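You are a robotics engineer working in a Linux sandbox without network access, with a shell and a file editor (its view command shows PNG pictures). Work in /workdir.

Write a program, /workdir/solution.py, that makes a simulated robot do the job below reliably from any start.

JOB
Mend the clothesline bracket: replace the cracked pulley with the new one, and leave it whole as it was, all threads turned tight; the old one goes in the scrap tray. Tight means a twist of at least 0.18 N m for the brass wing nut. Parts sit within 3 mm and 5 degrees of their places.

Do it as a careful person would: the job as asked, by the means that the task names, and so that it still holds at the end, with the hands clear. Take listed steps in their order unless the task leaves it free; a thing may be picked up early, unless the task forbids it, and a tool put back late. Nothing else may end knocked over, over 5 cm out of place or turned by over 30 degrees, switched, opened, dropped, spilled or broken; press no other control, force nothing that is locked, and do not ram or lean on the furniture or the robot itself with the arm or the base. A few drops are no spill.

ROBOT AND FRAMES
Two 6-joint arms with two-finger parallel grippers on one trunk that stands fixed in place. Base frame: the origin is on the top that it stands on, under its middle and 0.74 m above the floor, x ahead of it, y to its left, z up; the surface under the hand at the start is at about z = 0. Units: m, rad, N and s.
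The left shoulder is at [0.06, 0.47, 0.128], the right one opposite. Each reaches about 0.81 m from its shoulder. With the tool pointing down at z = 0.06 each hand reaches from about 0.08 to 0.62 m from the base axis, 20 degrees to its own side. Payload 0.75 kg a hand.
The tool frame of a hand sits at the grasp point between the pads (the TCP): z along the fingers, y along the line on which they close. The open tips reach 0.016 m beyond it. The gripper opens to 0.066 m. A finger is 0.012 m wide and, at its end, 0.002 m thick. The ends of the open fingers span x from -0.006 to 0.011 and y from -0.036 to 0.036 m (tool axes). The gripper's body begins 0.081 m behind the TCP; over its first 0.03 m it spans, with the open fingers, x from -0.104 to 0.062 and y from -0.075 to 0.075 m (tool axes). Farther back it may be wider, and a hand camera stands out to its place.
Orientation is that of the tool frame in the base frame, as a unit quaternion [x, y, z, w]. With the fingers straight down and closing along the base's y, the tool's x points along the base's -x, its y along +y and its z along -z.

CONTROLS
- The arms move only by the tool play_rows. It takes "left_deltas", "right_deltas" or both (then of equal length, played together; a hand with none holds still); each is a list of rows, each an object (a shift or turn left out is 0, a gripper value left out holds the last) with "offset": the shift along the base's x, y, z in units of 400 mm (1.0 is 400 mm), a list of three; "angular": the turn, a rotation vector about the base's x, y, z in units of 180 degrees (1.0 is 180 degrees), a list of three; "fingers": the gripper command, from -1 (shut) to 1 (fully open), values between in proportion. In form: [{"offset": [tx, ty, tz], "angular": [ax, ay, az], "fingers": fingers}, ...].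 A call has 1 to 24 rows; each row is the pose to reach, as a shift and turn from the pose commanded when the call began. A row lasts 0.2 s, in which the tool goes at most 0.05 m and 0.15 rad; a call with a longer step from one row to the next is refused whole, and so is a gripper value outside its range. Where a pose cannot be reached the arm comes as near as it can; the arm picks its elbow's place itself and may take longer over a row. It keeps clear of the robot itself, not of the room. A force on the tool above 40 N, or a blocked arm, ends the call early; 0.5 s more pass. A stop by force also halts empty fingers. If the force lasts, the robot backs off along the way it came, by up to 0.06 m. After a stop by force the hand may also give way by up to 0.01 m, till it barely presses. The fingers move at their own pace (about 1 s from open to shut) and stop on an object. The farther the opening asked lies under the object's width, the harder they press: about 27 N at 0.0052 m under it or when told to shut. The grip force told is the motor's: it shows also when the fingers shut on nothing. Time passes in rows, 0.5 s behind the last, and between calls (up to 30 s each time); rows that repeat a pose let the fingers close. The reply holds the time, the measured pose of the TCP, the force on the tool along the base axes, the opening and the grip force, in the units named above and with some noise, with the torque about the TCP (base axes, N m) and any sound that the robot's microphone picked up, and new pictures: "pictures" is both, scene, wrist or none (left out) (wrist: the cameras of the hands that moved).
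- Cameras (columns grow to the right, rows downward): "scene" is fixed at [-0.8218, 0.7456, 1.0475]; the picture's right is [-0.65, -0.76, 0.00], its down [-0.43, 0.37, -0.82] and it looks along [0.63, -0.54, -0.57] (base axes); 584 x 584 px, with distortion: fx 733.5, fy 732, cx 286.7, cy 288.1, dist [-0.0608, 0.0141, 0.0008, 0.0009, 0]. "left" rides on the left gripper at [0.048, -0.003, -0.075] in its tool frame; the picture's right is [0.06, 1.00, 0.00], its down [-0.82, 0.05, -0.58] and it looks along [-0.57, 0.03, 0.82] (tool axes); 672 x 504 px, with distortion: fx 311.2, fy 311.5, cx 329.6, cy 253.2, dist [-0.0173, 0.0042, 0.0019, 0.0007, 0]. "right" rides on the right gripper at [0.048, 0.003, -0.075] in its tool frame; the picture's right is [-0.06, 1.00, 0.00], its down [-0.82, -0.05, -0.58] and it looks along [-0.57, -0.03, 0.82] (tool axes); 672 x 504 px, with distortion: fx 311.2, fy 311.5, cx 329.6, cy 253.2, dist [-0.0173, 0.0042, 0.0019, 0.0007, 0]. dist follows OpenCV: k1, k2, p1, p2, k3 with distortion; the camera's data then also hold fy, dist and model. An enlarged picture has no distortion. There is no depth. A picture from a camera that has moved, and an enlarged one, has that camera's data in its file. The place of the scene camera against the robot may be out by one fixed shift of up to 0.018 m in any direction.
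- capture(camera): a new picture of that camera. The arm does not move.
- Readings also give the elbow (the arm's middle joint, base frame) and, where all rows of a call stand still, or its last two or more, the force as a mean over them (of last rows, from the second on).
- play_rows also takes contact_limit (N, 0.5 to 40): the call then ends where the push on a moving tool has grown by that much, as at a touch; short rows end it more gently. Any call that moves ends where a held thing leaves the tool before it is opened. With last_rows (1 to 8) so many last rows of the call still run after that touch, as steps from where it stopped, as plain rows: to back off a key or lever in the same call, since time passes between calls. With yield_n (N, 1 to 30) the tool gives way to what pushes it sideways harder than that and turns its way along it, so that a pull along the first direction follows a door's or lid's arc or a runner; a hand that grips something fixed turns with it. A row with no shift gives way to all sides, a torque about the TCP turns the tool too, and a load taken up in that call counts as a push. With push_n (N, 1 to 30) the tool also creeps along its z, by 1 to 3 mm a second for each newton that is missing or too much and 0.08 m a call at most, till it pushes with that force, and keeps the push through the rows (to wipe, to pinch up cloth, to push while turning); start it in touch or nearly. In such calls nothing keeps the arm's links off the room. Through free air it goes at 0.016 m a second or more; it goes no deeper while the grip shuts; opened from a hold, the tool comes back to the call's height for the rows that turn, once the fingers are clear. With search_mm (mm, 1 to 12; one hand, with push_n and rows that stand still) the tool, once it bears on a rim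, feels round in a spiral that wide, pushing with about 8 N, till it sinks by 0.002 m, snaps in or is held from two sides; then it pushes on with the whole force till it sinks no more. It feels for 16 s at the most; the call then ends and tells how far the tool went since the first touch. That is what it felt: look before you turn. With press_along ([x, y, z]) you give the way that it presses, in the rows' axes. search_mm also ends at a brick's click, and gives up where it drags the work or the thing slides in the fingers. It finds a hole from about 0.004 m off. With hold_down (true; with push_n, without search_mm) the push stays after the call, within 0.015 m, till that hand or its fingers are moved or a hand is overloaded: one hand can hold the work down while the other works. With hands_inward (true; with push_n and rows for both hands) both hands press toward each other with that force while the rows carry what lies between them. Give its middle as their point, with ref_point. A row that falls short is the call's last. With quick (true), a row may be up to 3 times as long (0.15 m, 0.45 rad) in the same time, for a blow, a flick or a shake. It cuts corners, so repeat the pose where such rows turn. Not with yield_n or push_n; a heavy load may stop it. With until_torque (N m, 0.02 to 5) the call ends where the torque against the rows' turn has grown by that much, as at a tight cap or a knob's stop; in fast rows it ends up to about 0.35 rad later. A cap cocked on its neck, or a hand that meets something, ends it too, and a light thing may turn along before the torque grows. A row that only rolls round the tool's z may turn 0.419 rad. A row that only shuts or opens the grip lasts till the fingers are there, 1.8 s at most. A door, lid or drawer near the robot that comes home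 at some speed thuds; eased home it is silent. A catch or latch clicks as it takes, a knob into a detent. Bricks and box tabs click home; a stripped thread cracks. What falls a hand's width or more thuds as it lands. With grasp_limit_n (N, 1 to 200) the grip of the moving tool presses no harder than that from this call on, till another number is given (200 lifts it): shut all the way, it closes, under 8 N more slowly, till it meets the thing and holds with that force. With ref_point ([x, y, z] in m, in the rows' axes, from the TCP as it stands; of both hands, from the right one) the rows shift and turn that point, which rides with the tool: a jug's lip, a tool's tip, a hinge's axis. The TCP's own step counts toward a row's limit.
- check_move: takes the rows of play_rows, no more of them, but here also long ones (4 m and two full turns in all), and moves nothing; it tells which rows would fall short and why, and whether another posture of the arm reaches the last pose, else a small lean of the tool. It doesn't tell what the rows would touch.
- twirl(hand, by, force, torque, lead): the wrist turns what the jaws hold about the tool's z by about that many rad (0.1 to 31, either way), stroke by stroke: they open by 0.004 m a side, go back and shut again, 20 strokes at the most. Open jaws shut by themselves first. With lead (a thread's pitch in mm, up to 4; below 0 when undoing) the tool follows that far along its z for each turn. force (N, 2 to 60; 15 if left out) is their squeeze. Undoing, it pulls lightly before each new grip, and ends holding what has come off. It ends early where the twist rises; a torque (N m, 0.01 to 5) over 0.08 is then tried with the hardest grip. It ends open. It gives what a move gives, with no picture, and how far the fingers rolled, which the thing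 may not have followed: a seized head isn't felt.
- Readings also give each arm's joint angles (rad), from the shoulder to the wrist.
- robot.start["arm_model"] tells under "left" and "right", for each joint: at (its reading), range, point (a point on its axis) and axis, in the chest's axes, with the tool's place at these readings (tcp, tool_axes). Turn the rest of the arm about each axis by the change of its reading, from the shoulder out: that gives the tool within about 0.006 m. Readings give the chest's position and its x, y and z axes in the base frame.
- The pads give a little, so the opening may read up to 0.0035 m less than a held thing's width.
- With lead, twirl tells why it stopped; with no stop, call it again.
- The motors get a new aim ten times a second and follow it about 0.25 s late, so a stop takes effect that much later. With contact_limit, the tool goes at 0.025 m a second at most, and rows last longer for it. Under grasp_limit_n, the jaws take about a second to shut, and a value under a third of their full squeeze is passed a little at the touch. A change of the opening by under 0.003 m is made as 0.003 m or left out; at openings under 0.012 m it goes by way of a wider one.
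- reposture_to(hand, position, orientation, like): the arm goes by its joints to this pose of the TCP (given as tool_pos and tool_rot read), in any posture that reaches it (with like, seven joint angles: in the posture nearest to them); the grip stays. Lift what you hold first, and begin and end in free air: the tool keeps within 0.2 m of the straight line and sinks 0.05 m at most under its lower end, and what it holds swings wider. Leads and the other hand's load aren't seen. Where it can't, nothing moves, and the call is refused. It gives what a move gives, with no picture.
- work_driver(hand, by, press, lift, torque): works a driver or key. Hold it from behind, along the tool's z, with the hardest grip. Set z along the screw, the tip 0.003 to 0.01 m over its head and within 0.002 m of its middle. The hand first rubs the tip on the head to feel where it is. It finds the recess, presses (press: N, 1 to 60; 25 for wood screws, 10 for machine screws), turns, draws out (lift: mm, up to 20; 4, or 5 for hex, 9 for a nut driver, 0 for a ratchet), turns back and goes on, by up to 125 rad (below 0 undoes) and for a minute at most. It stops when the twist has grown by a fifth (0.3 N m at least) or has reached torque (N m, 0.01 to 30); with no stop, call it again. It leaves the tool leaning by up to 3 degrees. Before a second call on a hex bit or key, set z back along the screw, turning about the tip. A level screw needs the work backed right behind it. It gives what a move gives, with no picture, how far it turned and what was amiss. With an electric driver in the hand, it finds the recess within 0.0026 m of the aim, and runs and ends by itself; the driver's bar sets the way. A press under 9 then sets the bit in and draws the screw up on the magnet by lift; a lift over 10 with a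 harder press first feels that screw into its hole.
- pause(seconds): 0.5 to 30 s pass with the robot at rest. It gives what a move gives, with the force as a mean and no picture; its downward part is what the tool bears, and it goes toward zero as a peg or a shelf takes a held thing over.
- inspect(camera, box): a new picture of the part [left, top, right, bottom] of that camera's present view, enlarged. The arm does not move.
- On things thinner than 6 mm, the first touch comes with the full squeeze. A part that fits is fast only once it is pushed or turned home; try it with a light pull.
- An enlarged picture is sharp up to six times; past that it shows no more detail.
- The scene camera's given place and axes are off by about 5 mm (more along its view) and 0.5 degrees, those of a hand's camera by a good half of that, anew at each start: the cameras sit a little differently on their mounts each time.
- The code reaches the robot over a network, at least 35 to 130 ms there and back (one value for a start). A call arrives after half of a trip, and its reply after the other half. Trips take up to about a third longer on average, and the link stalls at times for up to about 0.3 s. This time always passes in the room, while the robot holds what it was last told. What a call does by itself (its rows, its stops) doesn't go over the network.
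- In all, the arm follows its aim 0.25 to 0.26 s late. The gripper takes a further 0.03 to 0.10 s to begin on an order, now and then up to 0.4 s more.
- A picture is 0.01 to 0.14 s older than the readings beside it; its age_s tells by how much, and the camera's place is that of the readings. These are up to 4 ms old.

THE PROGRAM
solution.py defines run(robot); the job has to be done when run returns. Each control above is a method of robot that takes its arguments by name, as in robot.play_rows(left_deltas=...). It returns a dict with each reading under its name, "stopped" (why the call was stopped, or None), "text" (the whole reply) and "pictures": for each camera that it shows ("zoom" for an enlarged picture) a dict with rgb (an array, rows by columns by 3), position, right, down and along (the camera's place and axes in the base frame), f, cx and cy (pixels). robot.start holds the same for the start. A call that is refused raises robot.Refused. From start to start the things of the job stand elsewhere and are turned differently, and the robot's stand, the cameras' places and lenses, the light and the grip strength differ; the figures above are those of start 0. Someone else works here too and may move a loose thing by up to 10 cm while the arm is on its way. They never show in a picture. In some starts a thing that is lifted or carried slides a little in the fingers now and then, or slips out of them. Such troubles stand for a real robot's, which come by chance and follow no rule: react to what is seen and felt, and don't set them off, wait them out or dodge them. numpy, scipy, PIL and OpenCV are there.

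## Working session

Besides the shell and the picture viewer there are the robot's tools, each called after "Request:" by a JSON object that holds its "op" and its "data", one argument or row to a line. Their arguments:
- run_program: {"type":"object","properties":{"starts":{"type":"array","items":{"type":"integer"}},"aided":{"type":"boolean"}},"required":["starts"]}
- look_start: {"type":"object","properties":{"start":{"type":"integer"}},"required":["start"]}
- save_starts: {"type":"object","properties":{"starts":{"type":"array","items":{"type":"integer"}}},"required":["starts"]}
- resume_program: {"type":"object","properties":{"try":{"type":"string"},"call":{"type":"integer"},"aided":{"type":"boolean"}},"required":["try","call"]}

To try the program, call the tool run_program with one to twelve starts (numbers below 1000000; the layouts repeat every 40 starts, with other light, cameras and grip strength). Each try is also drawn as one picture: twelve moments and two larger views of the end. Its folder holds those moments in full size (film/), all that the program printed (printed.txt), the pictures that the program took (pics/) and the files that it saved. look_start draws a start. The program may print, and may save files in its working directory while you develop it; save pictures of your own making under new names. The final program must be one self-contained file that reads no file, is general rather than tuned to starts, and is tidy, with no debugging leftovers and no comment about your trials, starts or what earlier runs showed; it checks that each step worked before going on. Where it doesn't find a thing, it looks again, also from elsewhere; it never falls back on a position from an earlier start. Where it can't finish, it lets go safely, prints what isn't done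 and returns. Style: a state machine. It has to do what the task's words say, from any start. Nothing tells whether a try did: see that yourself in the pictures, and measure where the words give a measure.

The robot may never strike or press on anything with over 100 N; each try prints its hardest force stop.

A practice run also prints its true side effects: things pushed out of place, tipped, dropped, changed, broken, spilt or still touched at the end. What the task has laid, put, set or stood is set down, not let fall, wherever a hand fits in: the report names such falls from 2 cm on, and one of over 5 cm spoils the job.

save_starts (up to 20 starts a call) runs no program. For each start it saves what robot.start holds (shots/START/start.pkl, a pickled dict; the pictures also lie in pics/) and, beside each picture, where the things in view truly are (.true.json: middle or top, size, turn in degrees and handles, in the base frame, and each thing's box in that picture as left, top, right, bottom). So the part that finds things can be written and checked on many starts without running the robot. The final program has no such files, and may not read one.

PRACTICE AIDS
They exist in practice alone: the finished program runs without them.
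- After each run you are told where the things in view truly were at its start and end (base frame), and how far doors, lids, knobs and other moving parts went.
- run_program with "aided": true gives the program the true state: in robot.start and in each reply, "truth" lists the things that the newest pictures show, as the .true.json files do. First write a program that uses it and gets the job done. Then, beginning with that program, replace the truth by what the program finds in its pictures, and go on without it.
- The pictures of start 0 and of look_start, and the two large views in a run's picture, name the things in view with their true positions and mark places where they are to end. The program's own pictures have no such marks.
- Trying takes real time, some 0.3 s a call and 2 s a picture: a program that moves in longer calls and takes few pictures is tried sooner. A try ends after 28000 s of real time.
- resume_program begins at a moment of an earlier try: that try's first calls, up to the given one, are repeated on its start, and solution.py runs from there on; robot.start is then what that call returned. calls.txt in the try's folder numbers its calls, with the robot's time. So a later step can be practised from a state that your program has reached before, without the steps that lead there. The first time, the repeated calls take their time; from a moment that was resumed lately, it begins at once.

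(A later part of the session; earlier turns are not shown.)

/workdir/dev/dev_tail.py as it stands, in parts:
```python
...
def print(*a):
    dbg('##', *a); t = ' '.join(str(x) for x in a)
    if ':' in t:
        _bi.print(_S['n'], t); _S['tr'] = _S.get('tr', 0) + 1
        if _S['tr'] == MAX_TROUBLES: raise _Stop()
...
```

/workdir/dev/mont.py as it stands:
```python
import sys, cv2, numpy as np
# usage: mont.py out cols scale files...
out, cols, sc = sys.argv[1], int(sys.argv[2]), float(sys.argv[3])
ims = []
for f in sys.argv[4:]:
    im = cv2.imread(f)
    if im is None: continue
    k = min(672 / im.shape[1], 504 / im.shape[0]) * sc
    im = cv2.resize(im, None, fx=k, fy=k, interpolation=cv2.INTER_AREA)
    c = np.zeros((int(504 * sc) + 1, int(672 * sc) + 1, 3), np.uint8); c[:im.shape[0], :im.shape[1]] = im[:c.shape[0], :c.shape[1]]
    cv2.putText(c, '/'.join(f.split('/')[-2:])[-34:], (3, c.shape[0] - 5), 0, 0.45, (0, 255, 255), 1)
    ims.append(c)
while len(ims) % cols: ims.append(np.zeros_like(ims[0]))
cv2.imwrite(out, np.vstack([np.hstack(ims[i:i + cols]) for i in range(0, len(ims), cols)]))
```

```bash
cd /workdir/runs/042_start296; awk -v a=436 -v b=554 '$1>=a && $1<=b' dbg.txt | cut -c1-220
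```

```text
 436  910.9    align right True ['0.93/183'] [-2.1, -0.7, 0.1] [0.1, -0.6, -0.3]
 436  910.9   follow new pulley True ['0.97/126', '0.97/126'] [194.1, -99.6, 58.9] y-88 t0.6 d [1.0, -1.7, -0.3] tool [3.0, 1.1, 66.5] 
 436  910.9 ## mount keeper bar
 439  910.9  plan put right 2.99 [194.1, -101.9, 96.0] y90 t0.0 [0. 0. 1.] 0.1s
 440  910.9  plan put right 3.30 [194.1, -97.3, 96.0] y-90 t0.0 [0. 0. 1.] 0.1s
 440  910.9  plan transfer right 1.52 [437.9, -400.2, 14.2] y180 t-1.5 [0. 0. 1.] 0.3s
 441  910.9   route right [[193, -102, 330], [438, -400, 330], [438, -400, 89]] 1.5s
 445  922.0    align right False ['0.00/0'] [0.0, 0.0, 0.0] [0.0, 0.0, 0.0]
 445  922.0   follow keeper bar True ['1.00/192', '0.68/154', '0.62/148', '1.00/193', '1.00/193'] [437.9, -395.5, -3.7] y-180 t0.7 d [2.8, 4.7, -0.0] tool [-7.5, 0.9, 97.9] 
 447  930.4    settle 2 [440.0, -395.5, 32.3] y-180 t-0.7 [-0.1, 0.9, -0.1] F [0.9, 0.9, -0.9]
 448  930.4    align right False ['0.00/0'] [0.0, 0.0, 0.0] [0.0, 0.0, 0.0]
 448  930.4   follow keeper bar True ['0.00/0', '0.49/78', '0.85/110', '0.92/121', '0.27/26'] [378.6, -365.5, -3.9] y-178 t0.1 d [-59.3, 30.0, -0.1] tool [61.6, 29.1, 35.6] 
 449  933.4    shift [0.0, 0.0, 50.0] -> [-2.2, -1.1, 43.3] F [-0.1, -0.6, -2.0] w 0.0499 True
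 449  933.4 ## mount keeper bar
 449  933.4  plan transfer none 0.0s
 454  933.4  plan rake right 1.53 [378.3, -356.5, 13.1] y92 t-40.1 [0. 0. 1.] [2.4, -81.0, 0.0] 0.6s
 455  933.4   route right [[440, -395, 330], [378, -356, 330], [378, -356, 88]] 1.4s
 459  949.0    settle 1 [378.3, -356.5, 43.1] y92 t-40.1 [-0.0, 0.1, 2.0] F [0.5, -0.3, -0.6]
 460  949.0    align right False ['0.00/0'] [0.0, 0.0, 0.0] [0.0, 0.0, 0.0]
 460  949.0   follow keeper bar True ['0.42/49', '1.00/57', '0.43/47'] [493.6, -366.5, -4.0] y-178 t0.0 d [115.1, -1.0, -0.2] tool [-40.7, 115.7, 27.9] 
 461  951.3    shift [0.0, 0.0, 50.0] -> [-1.8, -0.8, 45.1] F [-0.4, -0.5, -4.9] w 0.0499 True
 461  951.3 ## mount keeper bar
 461  951.3  plan transfer none 0.0s
 466  951.3  plan rake right 1.54 [493.4, -357.5, 13.1] y92 t-40.1 [0. 0. 1.] [2.3, -81.0, 0.0] 0.6s
 467  951.3   route right [[378, -356, 330], [493, -358, 330], [493, -358, 88]] 1.3s
 472  967.7    settle 2 [493.4, -357.5, 43.1] y92 t-40.1 [-0.8, 0.3, -0.8] F [-1.4, 0.5, -1.2]
 473  967.7    align right False ['0.00/0'] [0.0, 0.0, 0.0] [0.0, 0.0, 0.0]
 473  967.7   follow keeper bar True ['1.00/113', '0.99/91', '0.99/92', '0.82/72', '1.00/113'] [492.5, -367.6, -6.5] y-178 t0.1 d [-1.1, -1.1, -2.5] tool [-39.4, 0.1, 30.6] 
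 475  973.7    settle 1 [492.3, -358.6, 40.5] y92 t-40.1 [0.3, -0.1, -0.8] F [2.6, 1.1, -0.9]
 476  975.8    play right 7 {'contact_limit': 10} [499.7, -358.4, 26.7] F [0.8, 0.0, 2.2] Tz 0.0 w 0.0084 
 476  975.8    shift [-0.0, -0.0, -30.0] -> [2.2, -0.3, -23.0] F [0.8, 0.0, 2.2] w 0.0084 True
 477  979.7    play right 9 {'contact_limit': 15} [499.5, -436.5, 22.7] F [-6.5, 2.1, 1.7] Tz -0.16 w 0.0084 
 477  979.7    shift [2.3, -81.0, 0.0] -> [-0.7, -78.3, -3.7] F [-6.5, 2.1, 1.7] w 0.0084 True
 478  981.4    shift [0.0, 0.0, 50.0] -> [-1.5, -0.5, 39.9] F [0.2, -0.1, -4.1] w 0.0084 True
 478  981.4 ## find keeper bar
 480  981.4   route right [[495, -440, 270], [495, -449, 270], [495, -449, 200]] 1.2s
 484  990.5    align right False ['0.00/0'] [0.0, 0.0, 0.0] [0.0, 0.0, 0.0]
 484  990.5   search keeper bar False None 0.33/40 [494.8, -448.6, -6.5] y-178 t0.1 
 484  990.5   follow keeper bar True ['0.00/0', '0.61/99', '0.65/111', '0.66/112', '0.65/111'] [542.2, -389.7, -6.3] y180 t0.0 d [47.5, 58.9, 0.2] tool [-50.7, 56.2, 201.6] 
 486  990.5   route right [[495, -449, 200], [516, -416, 86], [516, -416, 86]] 0.6s
 488  998.5    align right False ['0.00/0'] [0.0, 0.0, 0.0] [0.0, 0.0, 0.0]
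 488  998.5   search keeper bar True table 0.40/81 [585.0, -389.9, 0.0] y180 t0.0 
 488  998.5 ## mount keeper bar
 491  998.5  plan put right 3.23 [194.1, -101.9, 96.0] y90 t0.0 [0. 0. 1.] 0.1s
 492  998.5  plan put right 3.07 [194.1, -97.3, 96.0] y-90 t0.0 [0. 0. 1.] 0.1s
 492  998.5  plan transfer right 0.82 [582.7, -389.9, 18.0] y-0 t0.0 [0. 0. 1.] 0.2s
 493  998.5   route right [[516, -416, 86], [607, -443, 90], [583, -390, 93], [583, -390, 93]] 1.7s
 496 1009.9    align right False ['0.00/0'] [0.0, 0.0, 0.0] [0.0, 0.0, 0.0]
 496 1009.9   follow keeper bar True ['0.59/108', '0.66/119', '0.66/119', '0.39/62', '0.66/119'] [492.3, -390.3, -5.9] y180 t0.8 d [-92.7, -0.5, -5.9] tool [-89.1, -3.9, 102.3] 
 496 1009.9 ## mount keeper bar
 499 1009.9  plan put right 3.15 [194.1, -97.3, 96.0] y-90 t0.0 [0. 0. 1.] 0.1s
 500 1009.9  plan put right 3.15 [194.1, -101.9, 96.0] y90 t0.0 [0. 0. 1.] 0.1s
 500 1009.9  plan transfer right 1.46 [490.2, -390.3, 12.1] y-0 t-0.8 [0. 0. 1.] 0.2s
 501 1009.9   route right [[583, -390, 210], [490, -390, 210], [490, -390, 87]] 1.1s
 505 1017.5    align right False ['0.00/0'] [0.0, 0.0, 0.0] [0.0, 0.0, 0.0]
 505 1017.5   follow keeper bar True ['0.73/135', '0.90/104', '0.80/104', '0.58/117', '0.81/110'] [583.5, -389.4, -6.0] y180 t0.1 d [91.2, 0.9, -0.1] tool [93.2, -5.0, 98.2] 
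 505 1017.5 ## mount keeper bar
 508 1017.5  plan put right 3.15 [194.1, -97.3, 96.0] y-90 t0.0 [0. 0. 1.] 0.0s
 509 1017.5  plan put right 3.15 [194.1, -101.9, 96.0] y90 t0.0 [0. 0. 1.] 0.0s
 509 1017.5  plan transfer right 0.70 [581.2, -389.4, 12.0] y-0 t-0.1 [0. 0. 1.] 0.2s
 510 1017.5    check: right hand would fall short: row 7, 8 (row 7: joint 6 at its end (1 is at the shoulder); short by 0.008 m and 0.0 rad; another posture of the arm reaches the last pose)
 511 1017.5   route right [[490, -390, 210], [581, -389, 210], [581, -389, 87]] 1.1s
 515 1025.4    align right False ['0.00/0'] [0.0, 0.0, 0.0] [0.0, 0.0, 0.0]
 515 1025.4   follow keeper bar True ['0.58/111', '0.75/138', '0.75/138', '0.75/137', '0.75/138'] [490.4, -391.5, -7.1] y180 t1.2 d [-93.0, -2.1, -1.0] tool [-91.8, -0.5, 89.4] 
 515 1025.4 ## mount keeper bar
 518 1025.4  plan put right 3.15 [194.1, -97.3, 96.0] y-90 t0.0 [0. 0. 1.] 0.1s
 519 1025.4  plan put right 3.14 [194.1, -101.9, 96.0] y90 t0.0 [0. 0. 1.] 0.1s
 519 1025.4  plan transfer right 1.48 [488.5, -391.5, 11.0] y-0 t-1.2 [0. 0. 1.] 0.3s
 520 1025.4   route right [[581, -389, 210], [488, -392, 210], [488, -392, 86]] 1.1s
 524 1032.9    align right False ['0.00/0'] [0.0, 0.0, 0.0] [0.0, 0.0, 0.0]
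 524 1032.9   follow keeper bar True ['0.73/133', '0.80/105', '0.82/93', '0.54/114', '0.80/109'] [493.7, -389.4, -5.4] y180 t0.6 d [3.2, 2.1, 1.7] tool [5.3, -6.3, 98.7] 
 525 1037.9    settle 1 [491.6, -389.4, 30.6] y-0 t-0.6 [-1.7, -0.7, 0.4] F [-2.5, -0.8, -1.0]
 526 1037.9    align right False ['0.00/0'] [0.0, 0.0, 0.0] [0.0, 0.0, 0.0]
 526 1037.9   follow keeper bar True ['0.79/184', '0.69/99', '0.79/185', '0.60/142', '0.57/130'] [493.3, -389.5, -5.1] y180 t0.9 d [-0.3, -0.1, 0.3] tool [4.8, -1.5, 36.0] 
 529 1049.3    settle 3 [491.3, -389.5, 12.9] y-0 t-0.9 [-1.0, 0.2, 0.1] F [-1.6, -0.3, -0.3]
 530 1049.3    align right False ['0.00/0'] [0.0, 0.0, 0.0] [0.0, 0.0, 0.0]
 530 1049.3   follow keeper bar True ['0.78/200', '0.79/202', '0.55/144', '0.67/110', '0.52/131'] [493.4, -389.6, -5.0] y180 t0.8 d [0.1, -0.1, 0.2] tool [3.4, 0.3, 17.9] 
 532 1054.5    play right 9 {'contact_limit': 22} [489.0, -385.2, 61.3] F [0.5, 0.0, -4.7] Tz 0.0 w 0.0238 
 532 1054.5    shift [0.0, 0.0, 50.0] -> [-1.7, -0.9, 41.2] F [0.5, 0.0, -4.7] w 0.0238 True
 533 1054.5   hold keeper bar True ['0.83/213'] [3.3, 0.9, 18.0] y180 t-0.8 w 0.0238 at [491.4, -391.1, 36.2] y180 t1.6 
 534 1054.5  plan put right 3.11 [195.0, -96.6, 96.1] y-90 t-0.8 [0. 0. 1.] 0.0s
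 535 1054.5   route right [[491, -389, 330], [195, -97, 330], [195, -97, 151]] 1.2s
 539 1064.4    align right False ['1.00/31'] [0.0, 0.0, 0.0] [0.0, 0.0, 0.0]
 539 1064.4   hold keeper bar True ['0.96/245'] [3.3, 0.9, 18.0] y180 t-0.7 w 0.0238 at [199.6, -101.2, 136.1] y90 t2.6 
 539 1064.4    offset [5.5, -1.6, 58.1]
 542 1075.7    settle 3 [195.0, -96.6, 126.6] y-90 t-0.7 [-0.1, -1.1, -1.3] F [1.0, 2.8, -1.9]
 543 1075.7    align right True ['0.98/77'] [0.5, -1.6, 0.2] [-0.0, 0.5, -0.1]
 543 1075.7   hold keeper bar True ['0.95/244'] [3.3, 0.9, 18.0] y-180 t-0.6 w 0.0238 at [195.6, -100.6, 107.4] y90 t0.9 
 543 1075.7    offset [1.5, -0.9, 29.4]
 546 1086.7    settle 3 [195.0, -96.6, 126.6] y-90 t-0.6 [0.4, -0.7, 1.0] F [-0.2, 0.0, -2.4]
 547 1086.7    align right True ['0.99/85'] [0.1, 0.2, -0.0] [0.0, 0.3, -0.1]
 547 1086.7   hold keeper bar True ['0.95/243'] [3.3, 0.9, 18.0] y-180 t-0.6 w 0.0238 at [194.3, -100.3, 109.5] y90 t0.1 
 547 1086.7    offset [0.2, -0.6, 31.5]
 548 1107.0    play right 2 {'push_n': 8, 'search_mm': 5} [188.4, -94.0, 101.1] F [0.8, 8.6, 6.2] Tz -0.34 w 0.0238 ['the right tool went since the first touch: [-0.0007, 0.0004, -0.0011]']
 549 1108.4    play right 7 {'contact_limit': 1} [188.2, -94.9, 100.9] F [-0.7, -2.0, -1.5] Tz -0.11 w 0.0238 ['stopped in row 4 (right hand): the force on the tool changed by as much as was asked; the commanded pose now
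 549 1108.4    shift [-0.0, -0.0, -6.0] -> [-0.2, -0.9, -0.2] F [-0.7, -2.0, -1.5] w 0.0238 False
 550 1108.4    align right True ['0.90/105'] [-0.2, -0.5, 0.5] [0.1, 0.2, -0.1]
 550 1108.4   hold keeper bar True ['0.86/215'] [4.3, 0.9, 17.0] y-179 t-2.6 w 0.0238 at [194.0, -99.5, 78.2] y90 t0.5 
 550 1108.4    offset [-0.1, 0.3, 0.2]
 551 1110.6    play right 7 {'contact_limit': 1} [188.1, -95.0, 101.0] F [0.2, -2.6, -3.2] Tz -0.05 w 0.0238 ['stopped in row 3 (right hand): the force on the tool changed by as much as was asked; the commanded pose now 
 551 1110.6    shift [-0.0, -0.0, -6.0] -> [-0.1, -0.1, 0.1] F [0.2, -2.6, -3.2] w 0.0238 False
 553 1113.7    rise in tool axes [-1.0, 0.0, -46.9] F [0.8, 1.2, -3.1]
 554 1113.7    align right True ['0.96/306'] [0.8, -0.2, -0.4] [0.5, -0.1, -0.2]
 554 1113.7   follow keeper bar True ['0.97/180'] [194.0, -99.8, 77.9] y90 t0.1 d [0.2, -0.1, -0.4] tool [5.2, 0.7, 64.3] 
 554 1113.7 ## mount wing nut
```

View /workdir/runs/042_start296/film.png

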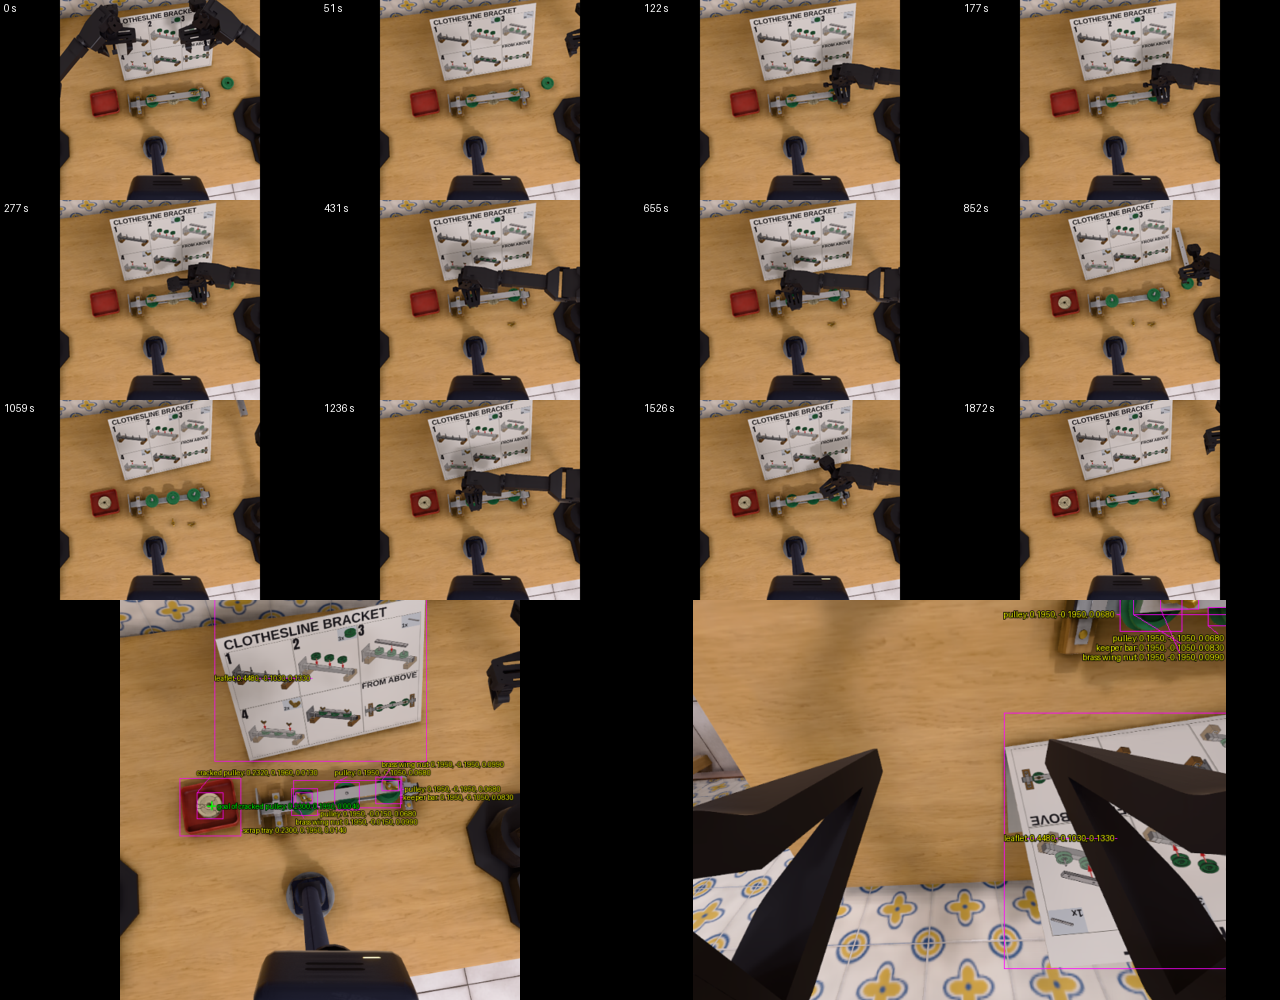

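```bash
cd /workdir/runs/042_start296; python3 /workdir/dev/mont.py /tmp/m.png 3 0.62 v0445_follow.jpg v0448_follow.jpg v0460_follow.jpg v0473_follow.jpg v0484_follow.jpg v0488_search.jpg v0496_follow.jpg v0505_follow.jpg v0515_follow.jpg; awk -v a=319 -v b=351 '$1>=a && $1<=b' dbg.txt | cut -c1-200
```

```text
 319  694.4    align right False ['0.62/127', '0.62/128'] [0.0, 0.0, 0.0] [0.0, 0.0, 0.0]
 319  694.4   follow wing nut True ['0.96/82', '0.96/82'] [96.3, -88.7, 0.7] y-180 t0.6 d [0.8, 0.6, -0.7] tool [-0.4, 6.1, 70.6] 
 319  694.4 ## lay_aside keeper bar
 321  694.4  plan transfer right 3.04 [194.7, -101.2, 96.0] y-90 t0.0 [0. 0. 1.] 0.1s
 322  694.4   route right [[97, -90, 120], [195, -101, 171], [195, -101, 171]] 0.7s
 325  700.5    align right True ['0.96/210'] [0.2, -1.1, -0.1] [-0.1, 0.7, 0.1]
 325  700.5   follow keeper bar True ['0.96/164'] [194.8, -102.6, 77.8] y90 t0.0 d [0.0, -0.2, -0.2] tool [0.5, -4.2, 92.6] 
 327  709.0    settle 2 [194.7, -100.3, 113.8] y-90 t-0.0 [-0.7, 0.5, -1.2] F [1.8, 3.1, -1.0]
 328  709.0    align right True ['0.96/257'] [-0.7, -1.0, -0.3] [0.2, 0.1, -0.2]
 328  709.0   follow keeper bar True ['0.95/204'] [194.7, -102.4, 78.0] y90 t0.2 d [-0.0, 0.1, 0.2] tool [2.0, 0.1, 34.4] 
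 331  720.2    settle 3 [194.7, -100.0, 96.0] y-90 t-0.2 [-0.4, -1.9, -0.6] F [-0.8, -1.7, -1.1]
 332  720.2    align right True ['0.92/270'] [-0.2, -0.1, 0.0] [0.1, -0.1, -0.1]
 332  720.2   follow keeper bar True ['0.91/215'] [194.7, -102.4, 78.0] y90 t0.2 d [0.0, -0.0, 0.0] tool [0.1, -0.4, 17.4] 
 333  724.5    settle 1 [194.7, -100.0, 96.0] y-90 t-0.2 [0.3, 0.8, 0.6] F [0.4, 0.5, 0.1]
 334  724.5    align right True ['0.92/268'] [-0.1, -0.1, -0.0] [0.0, -0.0, 0.1]
 334  724.5   follow keeper bar True ['0.92/214'] [194.7, -102.5, 78.0] y90 t0.2 d [0.0, -0.1, 0.0] tool [3.1, 0.5, 18.6] 
 336  729.2    play right 9 {'contact_limit': 22} [187.2, -96.2, 143.5] F [0.4, 0.7, -4.4] Tz 0.04 w 0.0238 
 336  729.2    shift [0.0, 0.0, 50.0] -> [0.2, -1.1, 41.5] F [0.4, 0.7, -4.4] w 0.0238 True
 337  729.2   hold keeper bar True ['0.97/251'] [3.2, 0.9, 18.5] y-180 t-0.4 w 0.0238 at [194.1, -103.9, 119.7] y90 t0.7 
 338  729.2  plan put right 3.90 [431.7, -399.4, 18.5] y0 t-0.4 [0. 0. 1.] 0.2s
 339  729.2   route right [[195, -99, 330], [432, -399, 330], [432, -399, 69]] 1.7s
 343  740.9    align right False ['0.00/0'] [0.0, 0.0, 0.0] [0.0, 0.0, 0.0]
 343  740.9   hold keeper bar True ['0.83/213'] [3.2, 0.9, 18.6] y-180 t-0.3 w 0.0238 at [434.9, -396.1, 58.8] y-180 t2.0 
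 345  748.5    settle 2 [431.8, -399.4, 52.6] y0 t-0.3 [-1.1, -0.5, -0.0] F [2.1, -0.4, -1.8]
 346  752.4    settle 1 [431.8, -399.4, 22.6] y0 t-0.3 [-1.1, -0.0, -0.2] F [-0.2, -0.5, -1.4]
 347  753.6    shift [-0.0, -0.0, -8.0] -> [3.1, 0.6, -3.1] F [1.0, -0.2, 1.9] w 0.0238 True
 348  756.0    play right 7 {'contact_limit': 1} [433.1, -391.4, 21.3] F [-0.9, 0.2, -1.0] Tz -0.1 w 0.0238 ['stopped in row 7 (right hand): the force on the tool changed by as much as was asked; the 
 348  756.0    shift [-0.0, -0.0, -6.0] -> [-1.6, -0.2, -4.1] F [-0.9, 0.2, -1.0] w 0.0238 False
 350  759.1    rise in tool axes [-2.9, 1.4, -47.8] F [0.3, -1.0, -3.6]
 351  759.1    align right False ['0.00/0'] [0.0, 0.0, 0.0] [0.0, 0.0, 0.0]
 351  759.1   follow keeper bar True ['0.68/142', '0.70/85', '0.77/109', '0.76/119', '0.68/143'] [435.1, -400.2, -3.7] y180 t1.5 d [-0.6, -0.3, -0.4] tool [6.8, -0.3, 66.7] 
 351  759.1 ## scrap cracked pulley
```

View /tmp/m.png

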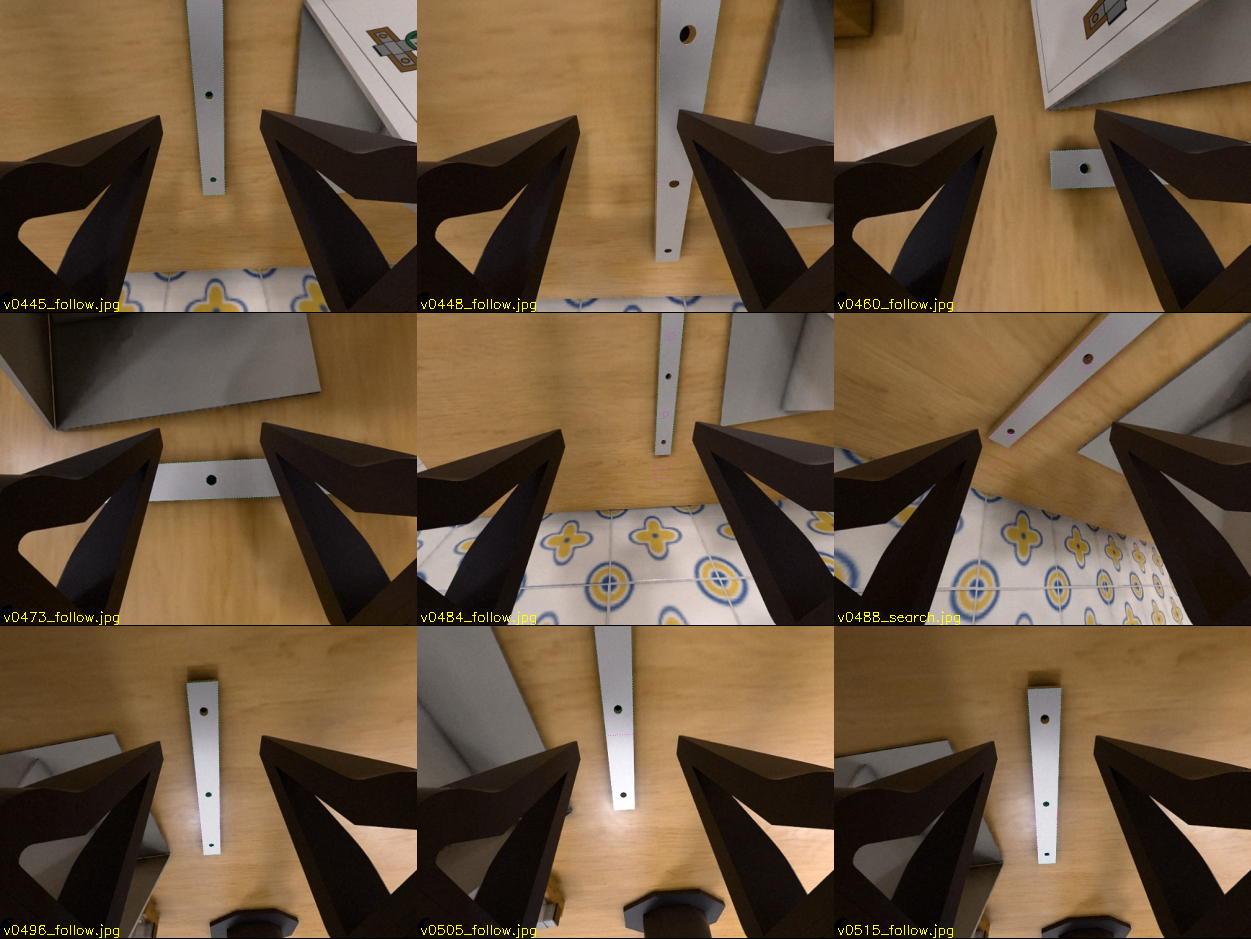

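```bash
cd /workdir/runs/042_start296; ls film; ls pics | head; ls pics | wc -l; python3 - <<'E'
import cv2, numpy as np, glob
fs=sorted(glob.glob('film/*.png')+glob.glob('film/*.jpg'))
a=cv2.imread(fs[1]); print(a.shape)
h,w=a.shape[:2]
for f in fs[:12]:
    b=cv2.imread(f)
    if b.shape!=a.shape: continue
    x0,y0,x1,y1=int(.33*w),int(.06*h),int(.5*w),int(.16*h)
    t=a[y0:y1,x0:x1]
    r=cv2.matchTemplate(b,t,cv2.TM_CCOEFF_NORMED); _,m,_,l=cv2.minMaxLoc(r)
    print(f,round(m,2),l[0]-x0,l[1]-y0)
E
```

```text
00_0s.png
01_51s.png
02_122s.png
03_177s.png
04_277s.png
05_431s.png
06_655s.png
07_852s.png
08_1059s.png
09_1236s.png
10_1526s.png
11_1872s.png
000_left.json
000_left.png
000_right.json
000_right.png
000_scene.json
000_scene.png
003_left.json
003_left.png
006_left.json
006_left.png
320
(400, 640, 3)
film/00_0s.png 0.64 0 0
film/01_51s.png 1.0 0 0
film/02_122s.png 1.0 0 0
film/03_177s.png 1.0 0 0
film/04_277s.png 1.0 0 0
film/05_431s.png 1.0 0 0
film/06_655s.png 1.0 0 0
film/07_852s.png 0.81 -3 -3
film/08_1059s.png 0.83 -4 -3
film/09_1236s.png 0.83 -4 -3
film/10_1526s.png 0.83 -4 -3
film/11_1872s.png 0.81 -4 -3
```

```bash
cd /workdir/runs/042_start296; awk -v a=296 -v b=319 '$1>=a && $1<=b' dbg.txt | cut -c1-200; echo ...; awk -v a=351 -v b=410 '$1>=a && $1<=b' dbg.txt | cut -c1-200; ls pics | grep png | tr '\n' ' '
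```

```text
 298  658.6    settle 3 [194.6, -15.5, 114.4] y93 t0.0 [0.2, 0.8, 1.7] F [2.1, 4.7, 0.2]
 299  658.6    align right True ['0.97/357'] [-0.2, 0.0, -0.2] [-0.0, 0.1, 0.1]
 299  658.6   follow wing nut True ['0.99/115', '0.99/115'] [194.5, -13.3, 94.9] y74 t0.9 d [0.0, -0.1, 0.4] tool [1.6, -0.3, 21.1] 
 301  666.4    twist 3.22 Tz -0.08 F [-0.9, -2.5, -0.5] w 0.0123 j7 -0.36
 302  667.3    shift [0.0, 0.0, 7.0] -> [0.1, -1.2, 4.2] F [-1.8, -6.5, -1.3] w 0.0123 True
 303  668.1    shift [0.0, 0.0, 4.0] -> [-0.2, -0.5, 2.5] F [-0.3, -5.0, -2.9] w 0.0123 True
 304  669.0    shift [0.0, 0.0, 4.0] -> [0.4, 0.8, 5.3] F [-1.8, -6.1, -1.5] w 0.0123 True
 305  670.9    play right 5 {'contact_limit': 22} [189.3, -7.1, 165.4] F [-1.3, -4.8, -2.3] Tz 0.01 w 0.0123 
 305  670.9    shift [0.0, 0.0, 30.0] -> [0.3, 1.1, 27.3] F [-1.3, -4.8, -2.3] w 0.0123 True
 306  670.9   hold wing nut True ['0.86/100'] [1.1, 0.8, 21.9] y20 t-0.4 w 0.0123 at [194.2, -14.1, 137.7] y-103 t4.1 
 307  670.9  plan put right 0.52 [96.4, -92.0, 21.9] y-159 t-0.4 [0. 0. 1.] 0.2s
 308  670.9   route right [[194, -11, 161], [96, -92, 150], [96, -92, 72]] 0.7s
 311  677.2    align right False ['0.53/39'] [0.0, 0.0, 0.0] [0.0, 0.0, 0.0]
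 311  677.2   hold wing nut True ['0.91/105'] [1.1, 0.9, 22.0] y21 t-0.5 w 0.0123 at [95.6, -92.0, 60.9] y180 t1.9 
 313  685.0    settle 2 [96.4, -92.0, 56.0] y-159 t-0.5 [-0.2, -1.3, -0.4] F [0.0, -0.9, -0.5]
 314  688.9    settle 1 [96.4, -92.0, 26.0] y-159 t-0.5 [0.2, -1.4, -0.2] F [-1.0, 1.9, -0.9]
 315  690.1    shift [-0.0, -0.0, -8.0] -> [0.2, 3.5, -2.2] F [0.4, -1.1, 1.5] w 0.0123 True
 316  691.2    play right 7 {'contact_limit': 1} [91.9, -86.0, 28.4] F [0.6, 1.0, -0.5] Tz 0.02 w 0.0123 ['stopped in row 2 (right hand): the force on the tool changed by as much as was asked; the com
 316  691.2    shift [-0.0, -0.0, -6.0] -> [0.0, -0.2, -0.3] F [0.6, 1.0, -0.5] w 0.0123 False
 318  694.4    rise in tool axes [-0.1, -3.1, -47.9] F [0.2, -1.1, -3.4]
 319  694.4    align right False ['0.62/127', '0.62/128'] [0.0, 0.0, 0.0] [0.0, 0.0, 0.0]
 319  694.4   follow wing nut True ['0.96/82', '0.96/82'] [96.3, -88.7, 0.7] y-180 t0.6 d [0.8, 0.6, -0.7] tool [-0.4, 6.1, 70.6] 
 319  694.4 ## lay_aside keeper bar
...
 351  759.1    align right False ['0.00/0'] [0.0, 0.0, 0.0] [0.0, 0.0, 0.0]
 351  759.1   follow keeper bar True ['0.68/142', '0.70/85', '0.77/109', '0.76/119', '0.68/143'] [435.1, -400.2, -3.7] y180 t1.5 d [-0.6, -0.3, -0.4] tool [6.8, -0.3, 66.7] 
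 351  759.1 ## scrap cracked pulley
 360  759.1  plan put none 0.1s
 360  759.1  plan put none 0.1s
 360  759.1  plan put none 0.1s
 360  759.1  plan put none 0.1s
 361  759.1  plan put left 2.53 [234.1, 201.6, 18.2] y-176 t-30.0 [0. 0. 1.] 0.4s
 362  759.1  plan put left 1.61 [231.4, 201.4, 20.0] y-176 t-15.0 [0. 0. 1.] 0.4s
 363  759.1  plan put left 1.63 [225.3, 201.0, 21.2] y-176 t-15.0 [0. 0. 1.] 0.4s
 363  759.1  plan put none 0.1s
 364  759.1  plan put left 2.17 [222.1, 200.7, 20.5] y-176 t-30.0 [0. 0. 1.] 0.4s
 364  759.1  plan transfer left 1.81 [194.6, -97.0, 77.0] y-90 t-15.0 [0. 0. 1.] 2.8s
 365  759.1   route right [[432, -399, 270], [250, -400, 300], [250, -400, 300]] 1.8s
 369  775.8   route left [[240, 396, 307], [195, -97, 152], [195, -97, 152]] 0.6s
 371  781.1    align left True ['0.98/101'] [-2.8, -6.1, -11.9] [-0.4, -1.3, -0.2]
 371  781.1   follow cracked pulley True ['0.98/112', '0.98/113'] [194.2, -100.4, 55.6] y90 t0.8 d [0.1, -0.8, -3.4] tool [-9.1, 7.9, 83.7] 
 374  793.0    settle 3 [193.9, -94.9, 99.5] y-90 t-15.5 [0.9, 0.0, 1.8] F [1.5, -6.1, -0.4]
 375  793.0    align left True ['1.00/110'] [1.3, 0.3, 0.6] [-0.0, -0.3, -0.0]
 375  793.0   follow cracked pulley True ['0.98/119', '0.98/119'] [194.0, -100.2, 55.2] y90 t0.9 d [-0.1, -0.1, -0.4] tool [-5.7, 1.3, 46.9] 
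 378  804.3    settle 3 [193.9, -95.2, 73.3] y-90 t-14.1 [0.2, -0.2, 1.6] F [-0.4, 0.8, -0.8]
 379  804.3    align left True ['0.96/91'] [0.7, 0.1, -0.5] [-0.0, -0.0, 0.0]
 379  804.3   follow cracked pulley True ['0.98/140', '0.98/140'] [193.8, -100.2, 55.3] y90 t1.8 d [-0.2, 0.2, 0.0] tool [0.6, 0.3, 19.8] 
 381  809.5    play left 9 {'contact_limit': 22} [194.0, -100.8, 113.3] F [-0.3, 0.0, -3.8] Tz -0.05 w 0.055 
 381  809.5    shift [0.0, 0.0, 50.0] -> [-0.3, 0.8, 36.4] F [-0.3, 0.0, -3.8] w 0.055 True
 382  809.5   hold cracked pulley True ['0.97/152'] [-0.0, 0.0, 20.0] y-179 t-17.0 w 0.055 at [193.2, -98.6, 91.4] y89 t4.3 
 383  809.5  plan put left 1.78 [231.9, 201.5, 21.1] y-175 t-17.0 [0. 0. 1.] 0.5s
 384  809.5   route left [[194, -95, 180], [232, 201, 180], [232, 201, 116]] 0.9s
 388  817.3    align left False ['0.00/0'] [0.0, 0.0, 0.0] [0.0, 0.0, 0.0]
 388  817.3   follow scrap tray True ['0.88/100', '0.89/101', '0.57/73'] [224.1, 201.8, 0.2] y94 t0.9 d [-2.0, 0.8, 2.2] tool [-36.8, 3.1, 124.1] 
 389  817.3    align left False ['0.00/0'] [0.0, 0.0, 0.0] [0.0, 0.0, 0.0]
 389  817.3   hold cracked pulley True ['0.97/152'] [-0.3, 0.1, 19.9] y-179 t-17.9 w 0.055 at [224.2, 198.0, 110.6] y4 t1.6 
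 391  826.1    settle 2 [232.0, 201.6, 55.0] y-176 t-17.9 [0.8, 1.0, -0.4] F [1.4, -1.0, -2.7]
 393  833.5    settle 2 [232.0, 201.6, 25.0] y-176 t-17.9 [0.7, -1.2, 0.0] F [2.0, -2.4, -0.8]
 394  834.7    shift [-0.0, -0.0, -8.0] -> [1.8, -1.4, -1.4] F [-0.9, 2.0, 8.8] w 0.055 True
 395  835.9    play left 7 {'contact_limit': 1} [239.2, 197.7, 20.9] F [-0.5, -0.6, 1.5] Tz 0.01 w 0.055 ['stopped in row 3 (left hand): the force on the tool changed by as much as was asked; the comm
 395  835.9    shift [-0.0, -0.0, -6.0] -> [-0.3, 0.1, 0.1] F [-0.5, -0.6, 1.5] w 0.055 False
 397  838.8    rise in tool axes [17.4, 2.6, -45.4] F [0.2, 1.0, -3.2]
 398  838.8    align left False ['0.00/0'] [0.0, 0.0, 0.0] [0.0, 0.0, 0.0]
 398  838.8   follow cracked pulley True ['0.99/121', '0.99/121'] [227.1, 200.5, 3.9] y5 t3.1 d [-1.4, 2.3, -0.8] tool [-18.2, -1.4, 66.4] 
 398  838.8 ## mount new pulley
 404  838.8  plan put right 0.28 [194.1, -101.8, 78.0] y90 t0.0 [0. 0. 1.] 0.1s
 405  838.8  plan put right 0.25 [194.1, -104.8, 77.0] y90 t-15.0 [0. 0. 1.] 0.1s
 405  838.8  plan transfer right 0.43 [246.6, -379.4, 19.0] y-178 t0.0 [0. 0. 1.] 1.0s
 406  838.8   route left [[234, 199, 79], [250, 400, 300], [250, 400, 300]] 0.7s
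 408  844.6   route right [[251, -398, 301], [247, -379, 94], [247, -379, 94]] 0.3s
 410  847.1    align right False ['0.00/0'] [0.0, 0.0, 0.0] [0.0, 0.0, 0.0]
 410  847.1   follow new pulley True ['0.89/110', '0.93/111'] [247.5, -375.0, 5.0] y2 t1.4 d [3.3, 4.5, 5.0] tool [-0.2, 6.6, 95.1] 
000_left.png 000_right.png 000_scene.png 003_left.png 006_left.png 008_left.png 010_left.png 012_left.png 015_left.png 017_left.png 020_left.png 024_right.png 026_right.png 029_right.png 031_right.png 033_right.png 036_right.png 038_right.png 040_right.png 049_right.png 055_right.png 057_right.png 067_right.png 077_right.png 086_right.png 095_right.png 103_right.png 113_right.png 124_right.png 134_right.png 145_right.png 155_right.png 167_right.png 180_right.png 188_right.png 193_right.png 202_right.png 208_right.png 214_right.png 216_right.png 224_right.png 234_right.png 244_right.png 253_right.png 261_right.png 268_right.png 280_right.png 292_right.png 304_right.png 307_right.png 319_right.png 321_right.png 333_right.png 345_right.png 352_right.png 357_right.png 366_right.png 372_right.png 375_right.png 379_right.png 381_right.png 385_right.png 391_right.png 399_right.png 420_left.png 424_left.png 428_left.png 432_left.png 438_left.png 439_left.png 448_left.png 460_right.png 464_right.png 466_right.png 469_right.png 475_right.png 478_right.png 480_right.png 484_right.png 488_right.png 497_right.png 500_right.png 512_right.png 526_right.png 537_right.png 541_right.png 550_right.png 559_right.png 569_right.png 578_right.png 580_right.png 584_right.png 587_right.png 594_right.png 598_right.png 602_right.png 605_right.png 609_right.png 616_right.png 618_right.png 621_right.png 624_right.png 629_right.png 632_right.png 636_right.png 638_right.png 640_right.png 642_right.png 644_right.png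 646_right.png 651_right.png 659_right.png 663_right.png 667_right.png 670_right.png 675_right.png 679_right.png 681_right.png 683_right.png 685_right.png 687_right.png 692_right.png 696_right.png 700_right.png 702_right.png 712_right.png 723_right.png 732_right.png 743_right.png 753_right.png 763_right.png 772_right.png 779_right.png 787_right.png 794_right.png 801_right.png 808_right.png 823_right.png 828_right.png 830_right.png 840_right.png 842_right.png 851_right.png 856_right.png 865_right.png 874_right.png 884_right.png 894_right.png 901_right.png 908_right.png 916_right.png 925_right.png 935_right.png 939_right.png 946_right.png 964_left.png 968_left.png 974_right.png 978_right.png 982_right.png 
```

```bash
cd /workdir/runs/042_start268; awk -v a=508 -v b=560 '$1>=a && $1<=b' dbg.txt | cut -c1-200
```

```text
 508  977.3    align right True ['0.96/357'] [1.6, 1.4, 0.1] [0.3, -0.3, 0.3]
 508  977.3   follow wing nut True ['0.96/87', '0.96/87'] [196.7, -197.3, 95.2] y-89 t1.0 d [0.1, 0.0, 0.2] tool [-1.4, -2.6, 70.3] 
 508  977.3 ## mount wing nut
 510  977.3  plan put right 1.68 [197.2, -15.3, 108.0] y-90 t0.0 [0. 0. 1.] 0.1s
 510  977.3  plan transfer right 0.12 [295.2, -113.3, 18.8] y-1 t-0.6 [0. 0. 1.] 0.1s
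 511  977.3   route right [[195, -195, 180], [295, -113, 180], [295, -113, 94]] 1.2s
 515  985.3    align right True ['0.88/186'] [-2.4, -6.5, 0.1] [0.9, -0.7, -0.5]
 515  985.3   follow wing nut True ['0.91/71', '0.92/71'] [299.2, -115.0, -3.1] y1 t0.4 d [1.7, -1.8, -1.9] tool [-2.1, 0.6, 100.2] 
 518  997.0    settle 3 [297.0, -115.1, 45.9] y1 t-0.4 [0.7, 0.1, -1.2] F [2.2, 4.1, -1.1]
 519  997.0    align right False ['0.62/55', '0.62/54'] [0.0, 0.0, 0.0] [0.0, 0.0, 0.0]
 519  997.0   follow wing nut True ['0.96/102', '0.95/101'] [300.1, -114.7, -0.6] y1 t0.5 d [0.9, 0.3, 2.5] tool [2.5, -0.0, 45.3] 
 521 1005.3    settle 2 [297.7, -114.6, 19.4] y1 t-0.5 [-0.7, 0.8, -0.1] F [0.4, 2.0, -0.3]
 522 1005.3    align right False ['0.00/0'] [0.0, 0.0, 0.0] [0.0, 0.0, 0.0]
 522 1005.3   follow wing nut True ['0.95/123', '0.95/122'] [299.9, -114.4, -0.1] y1 t0.6 d [-0.2, 0.3, 0.5] tool [2.8, 0.6, 19.3] 
 524 1009.9    play right 9 {'contact_limit': 22} [285.8, -113.9, 63.3] F [0.3, 0.2, -3.4] Tz -0.02 w 0.0132 
 524 1009.9    shift [0.0, 0.0, 50.0] -> [-1.2, -1.8, 42.2] F [0.3, 0.2, -3.4] w 0.0132 True
 525 1009.9   hold wing nut True ['0.96/124'] [3.7, -0.2, 19.8] y0 t-0.5 w 0.0132 at [298.9, -116.6, 42.0] y0 t0.9 
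 526 1009.9  plan put right 1.85 [198.2, -21.1, 107.9] y91 t-0.5 [0. 0. 1.] 0.1s
 527 1009.9   route right [[297, -114, 150], [198, -21, 152], [198, -21, 152]] 1.7s
 531 1023.2    align right True ['0.85/255'] [0.4, 3.2, 0.1] [-0.4, -0.3, 0.3]
 531 1023.2   hold wing nut True ['0.84/109'] [3.8, 0.0, 19.6] y-12 t-0.6 w 0.013 at [199.3, -18.4, 132.6] y103 t0.6 
 531 1023.2    offset [1.2, -1.3, 44.6]
 531 1023.2 ## mount: the right hand cannot reach [ 0.197 -0.021  0.128]
 532 1025.8    play right 3 {'contact_limit': 22} [191.8, -20.5, 181.1] F [-1.6, -4.9, -2.6] Tz 0.02 w 0.013 
 532 1025.8    rise in tool axes [0.7, -0.9, -27.0] F [-1.6, -4.9, -2.6]
 533 1025.8  plan put right 0.49 [102.5, -81.4, 19.6] y168 t-0.6 [0. 0. 1.] 0.2s
 534 1025.8   route right [[195, -20, 183], [103, -81, 120], [103, -81, 70]] 0.7s
 537 1031.5    align right True ['0.96/97'] [-1.7, -0.1, -1.3] [0.9, 0.5, -0.5]
 537 1031.5   hold wing nut True ['0.94/121'] [3.7, 0.1, 19.7] y-12 t-1.0 w 0.013 at [102.4, -82.3, 56.0] y180 t2.5 
 539 1038.9    settle 2 [102.3, -81.3, 53.8] y168 t-1.0 [-0.7, -0.7, -1.6] F [-0.1, 0.8, -1.0]
 540 1042.7    settle 1 [102.3, -81.3, 23.8] y168 t-1.0 [0.5, 0.2, 1.4] F [0.0, 1.9, 0.5]
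 541 1043.9    shift [-0.0, -0.0, -8.0] -> [-0.1, 2.3, -2.8] F [-0.7, 0.8, 1.4] w 0.013 True
 542 1045.8    play right 7 {'contact_limit': 1} [96.8, -80.9, 21.2] F [-0.1, -0.8, 0.7] Tz 0.03 w 0.013 ['stopped in row 6 (right hand): the force on the tool changed by as much as was asked; the com
 542 1045.8    shift [-0.0, -0.0, -6.0] -> [-0.0, -1.4, -3.6] F [-0.1, -0.8, 0.7] w 0.013 False
 544 1048.9    rise in tool axes [-1.0, -2.4, -47.1] F [0.5, 0.8, -4.0]
 545 1048.9    align right False ['0.62/154', '0.62/157'] [0.0, 0.0, 0.0] [0.0, 0.0, 0.0]
 545 1048.9   follow wing nut True ['0.93/88', '0.96/91'] [99.1, -79.9, -1.1] y-179 t0.8 d [-0.3, -0.5, -0.0] tool [5.0, 4.3, 66.9] 
 545 1048.9 ## find wing nut
 547 1048.9   route right [[103, -80, 74], [99, -80, 200], [99, -80, 200]] 0.4s
 549 1052.1    align right True ['0.95/198'] [-0.1, 0.4, 0.0] [-0.2, -0.0, 0.2]
 549 1052.1   search wing nut True table 0.00/0 [99.9, -80.6, 0.0] y-179 t0.0 
 551 1052.1   route right [[99, -80, 200], [100, -81, 100], [100, -81, 100]] 0.3s
 553 1067.9    align right True ['0.95/237'] [-0.5, -0.1, -0.2] [0.1, -0.1, 0.0]
 553 1067.9   search wing nut True table 0.20/22 [99.1, -80.7, 0.0] y-179 t0.0 
 553 1067.9 ## mount wing nut
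 554 1067.9    check: left hand would fall short: row 7, 8, 9, 10, 11, 12 (row 7: the arm would meet the other arm; short by 0.004 m and 0.0 rad; no clear posture reaches the last pose from here; it d
 556 1067.9  plan put right 1.79 [198.0, -19.5, 108.0] y90 t0.0 [0. 0. 1.] 0.1s
 557 1067.9  plan put left 2.23 [197.9, -14.9, 108.0] y-90 t0.0 [0. 0. 1.] 0.1s
 557 1067.9  plan transfer right 0.00 [101.4, -80.7, 20.0] y-179 t0.0 [0. 0. 1.] 0.3s
 558 1067.9   route right [[100, -81, 100], [101, -81, 95], [101, -81, 95]] 0.4s
 560 1084.5    align right True ['0.95/198'] [-0.3, 0.3, 0.2] [-0.0, 0.0, 0.0]
 560 1084.5   follow wing nut True ['0.95/74', '0.95/74'] [99.2, -80.9, -2.0] y-179 t0.4 d [0.1, -0.2, -2.0] tool [0.7, -2.9, 100.8] 
```

```bash
cd /workdir/dev; cat ed.py scan.py; ls -t t*.py | head -5; cat t19.py; cat ../runs/042_start296/pics/640_right.json | head -c 900; free -g; nproc
```

```text
# tiny edit helper: sub(file, old, new), between(file, start, end, new)
def _f(name):
    import glob; return glob.glob(f'/workdir/dev/src/*{name}*.py')[0] if '.' not in name else '/workdir/dev/' + name
def sub(name, old, new, n=1):
    s = open(_f(name)).read(); assert s.count(old) >= 1 and (n == 0 or s.count(old) == n), (s.count(old), old[:80]); open(_f(name), 'w').write(s.replace(old, new))
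def between(name, start, end, new):
    s = open(_f(name)).read(); assert s.count(start) == 1, (s.count(start), start); a = s.index(start); b = s.index(end, a + 1) if end else len(s); open(_f(name), 'w').write(s[:a] + new + s[b:])
import sys, re, glob, numpy as np
# scan.py RUN : slides in the hand, things that moved, big errors, put costs
for f in sorted(glob.glob(f'/workdir/runs/{sys.argv[1]}_start*/dbg.txt')):
    out, last, state, true = [], None, '', {}
    for l in open(f):
        n = l.split()[0] if l.strip() else ''
        if '##' in l: state = l.split('##')[1].strip()[:14]; last = None
        m = re.search(r'hold (.*?) True .*?\] \[(.*?)\] y(\S+) t(\S+)', l)
        if m:
            p = np.array(eval(m[2])); t = float(m[4])
            if last is not None and (np.linalg.norm(p - last[0]) > 2.0 or abs(t - last[1]) > 5): out.append(f'slide@{n} {m[1][:6]} {(p - last[0]).round(1).tolist()} t{t - last[1]:.0f}')
            last = p, t
        if re.search(r'(hold|follow) .* False', l): out.append(f"FAIL@{n} {l.split()[2]} {l.split()[3]}")
        m = re.search(r'(follow|search|hold) (.*?) (True|False) .*TRUE \[(.*?)\].*err \[(.*?)\]', l)
        if m:
            e = np.array(eval(m[5])); c = np.array(eval(m[4]))
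            if m[3] == 'True' and np.linalg.norm(e) > 18: out.append(f'ERR@{n} {m[2][:6]} {e.round().tolist()}')
            if m[1] != 'hold' and m[2] != 'wing nut' and true.get(m[2]) is not None and np.linalg.norm(c - true[m[2]]) > 15: out.append(f'moved@{n} {m[2][:7]} {(c - true[m[2]]).round().tolist()}')
            true[m[2]] = c if m[1] != 'hold' else None
        m = re.search(r'settle \d .*? t\S+ \[(.*?)\] F \[(.*?)\]', l)
        if m and np.linalg.norm(eval(m[1])) > 4: out.append(f'bump@{n} {state} [{m[1]}]')
    print(f.split('/')[-2], '; '.join(out[:14]))
t20.py
t19.py
t18.py
t17.py
t16.py
exec(open('/workdir/dev/t18.py').read().split("R = pickle")[0])
R = pickle.load(open('/tmp/R.pkl', 'rb'))
_ml, _ow = Room.may_lie, Room.on_wood
def ml(s, th, p):
    r = _ml(s, th, p); print('may_lie', r, p[:3, 3], [(o.name, o.pose[:3, 3]) for o in s.lying([th])]); return r
def ow(v, th, p):
    r = _ow(v, th, p); print('on_wood', r); return r
Room.may_lie, Room.on_wood = ml, staticmethod(ow)
for r in R:
    if r[8] in ('034_start49/v0773_search', '034_start49/v0769_search'):
        print(one(r)); print([(round(q), round(s, 2), e, p[:3, 3].round(3).tolist()) for q, s, e, p in FITS])
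{"position": [0.1857, -0.2353, 0.1976], "right": [-0.9927, 0.1159, 0.0333], "down": [0.1097, 0.7526, 0.6493], "along": [0.0502, 0.6483, -0.7598], "f": 311.2, "cx": 329.6, "cy": 253.2, "fy": 311.5, "dist": [-0.0173, 0.0042, 0.0019, 0.0007, 0], "model": "radial", "age_s": 0.035}               total        used        free      shared  buff/cache   available
Mem:               3           0           3           0           0           3
Swap:              0           0           0
2
```

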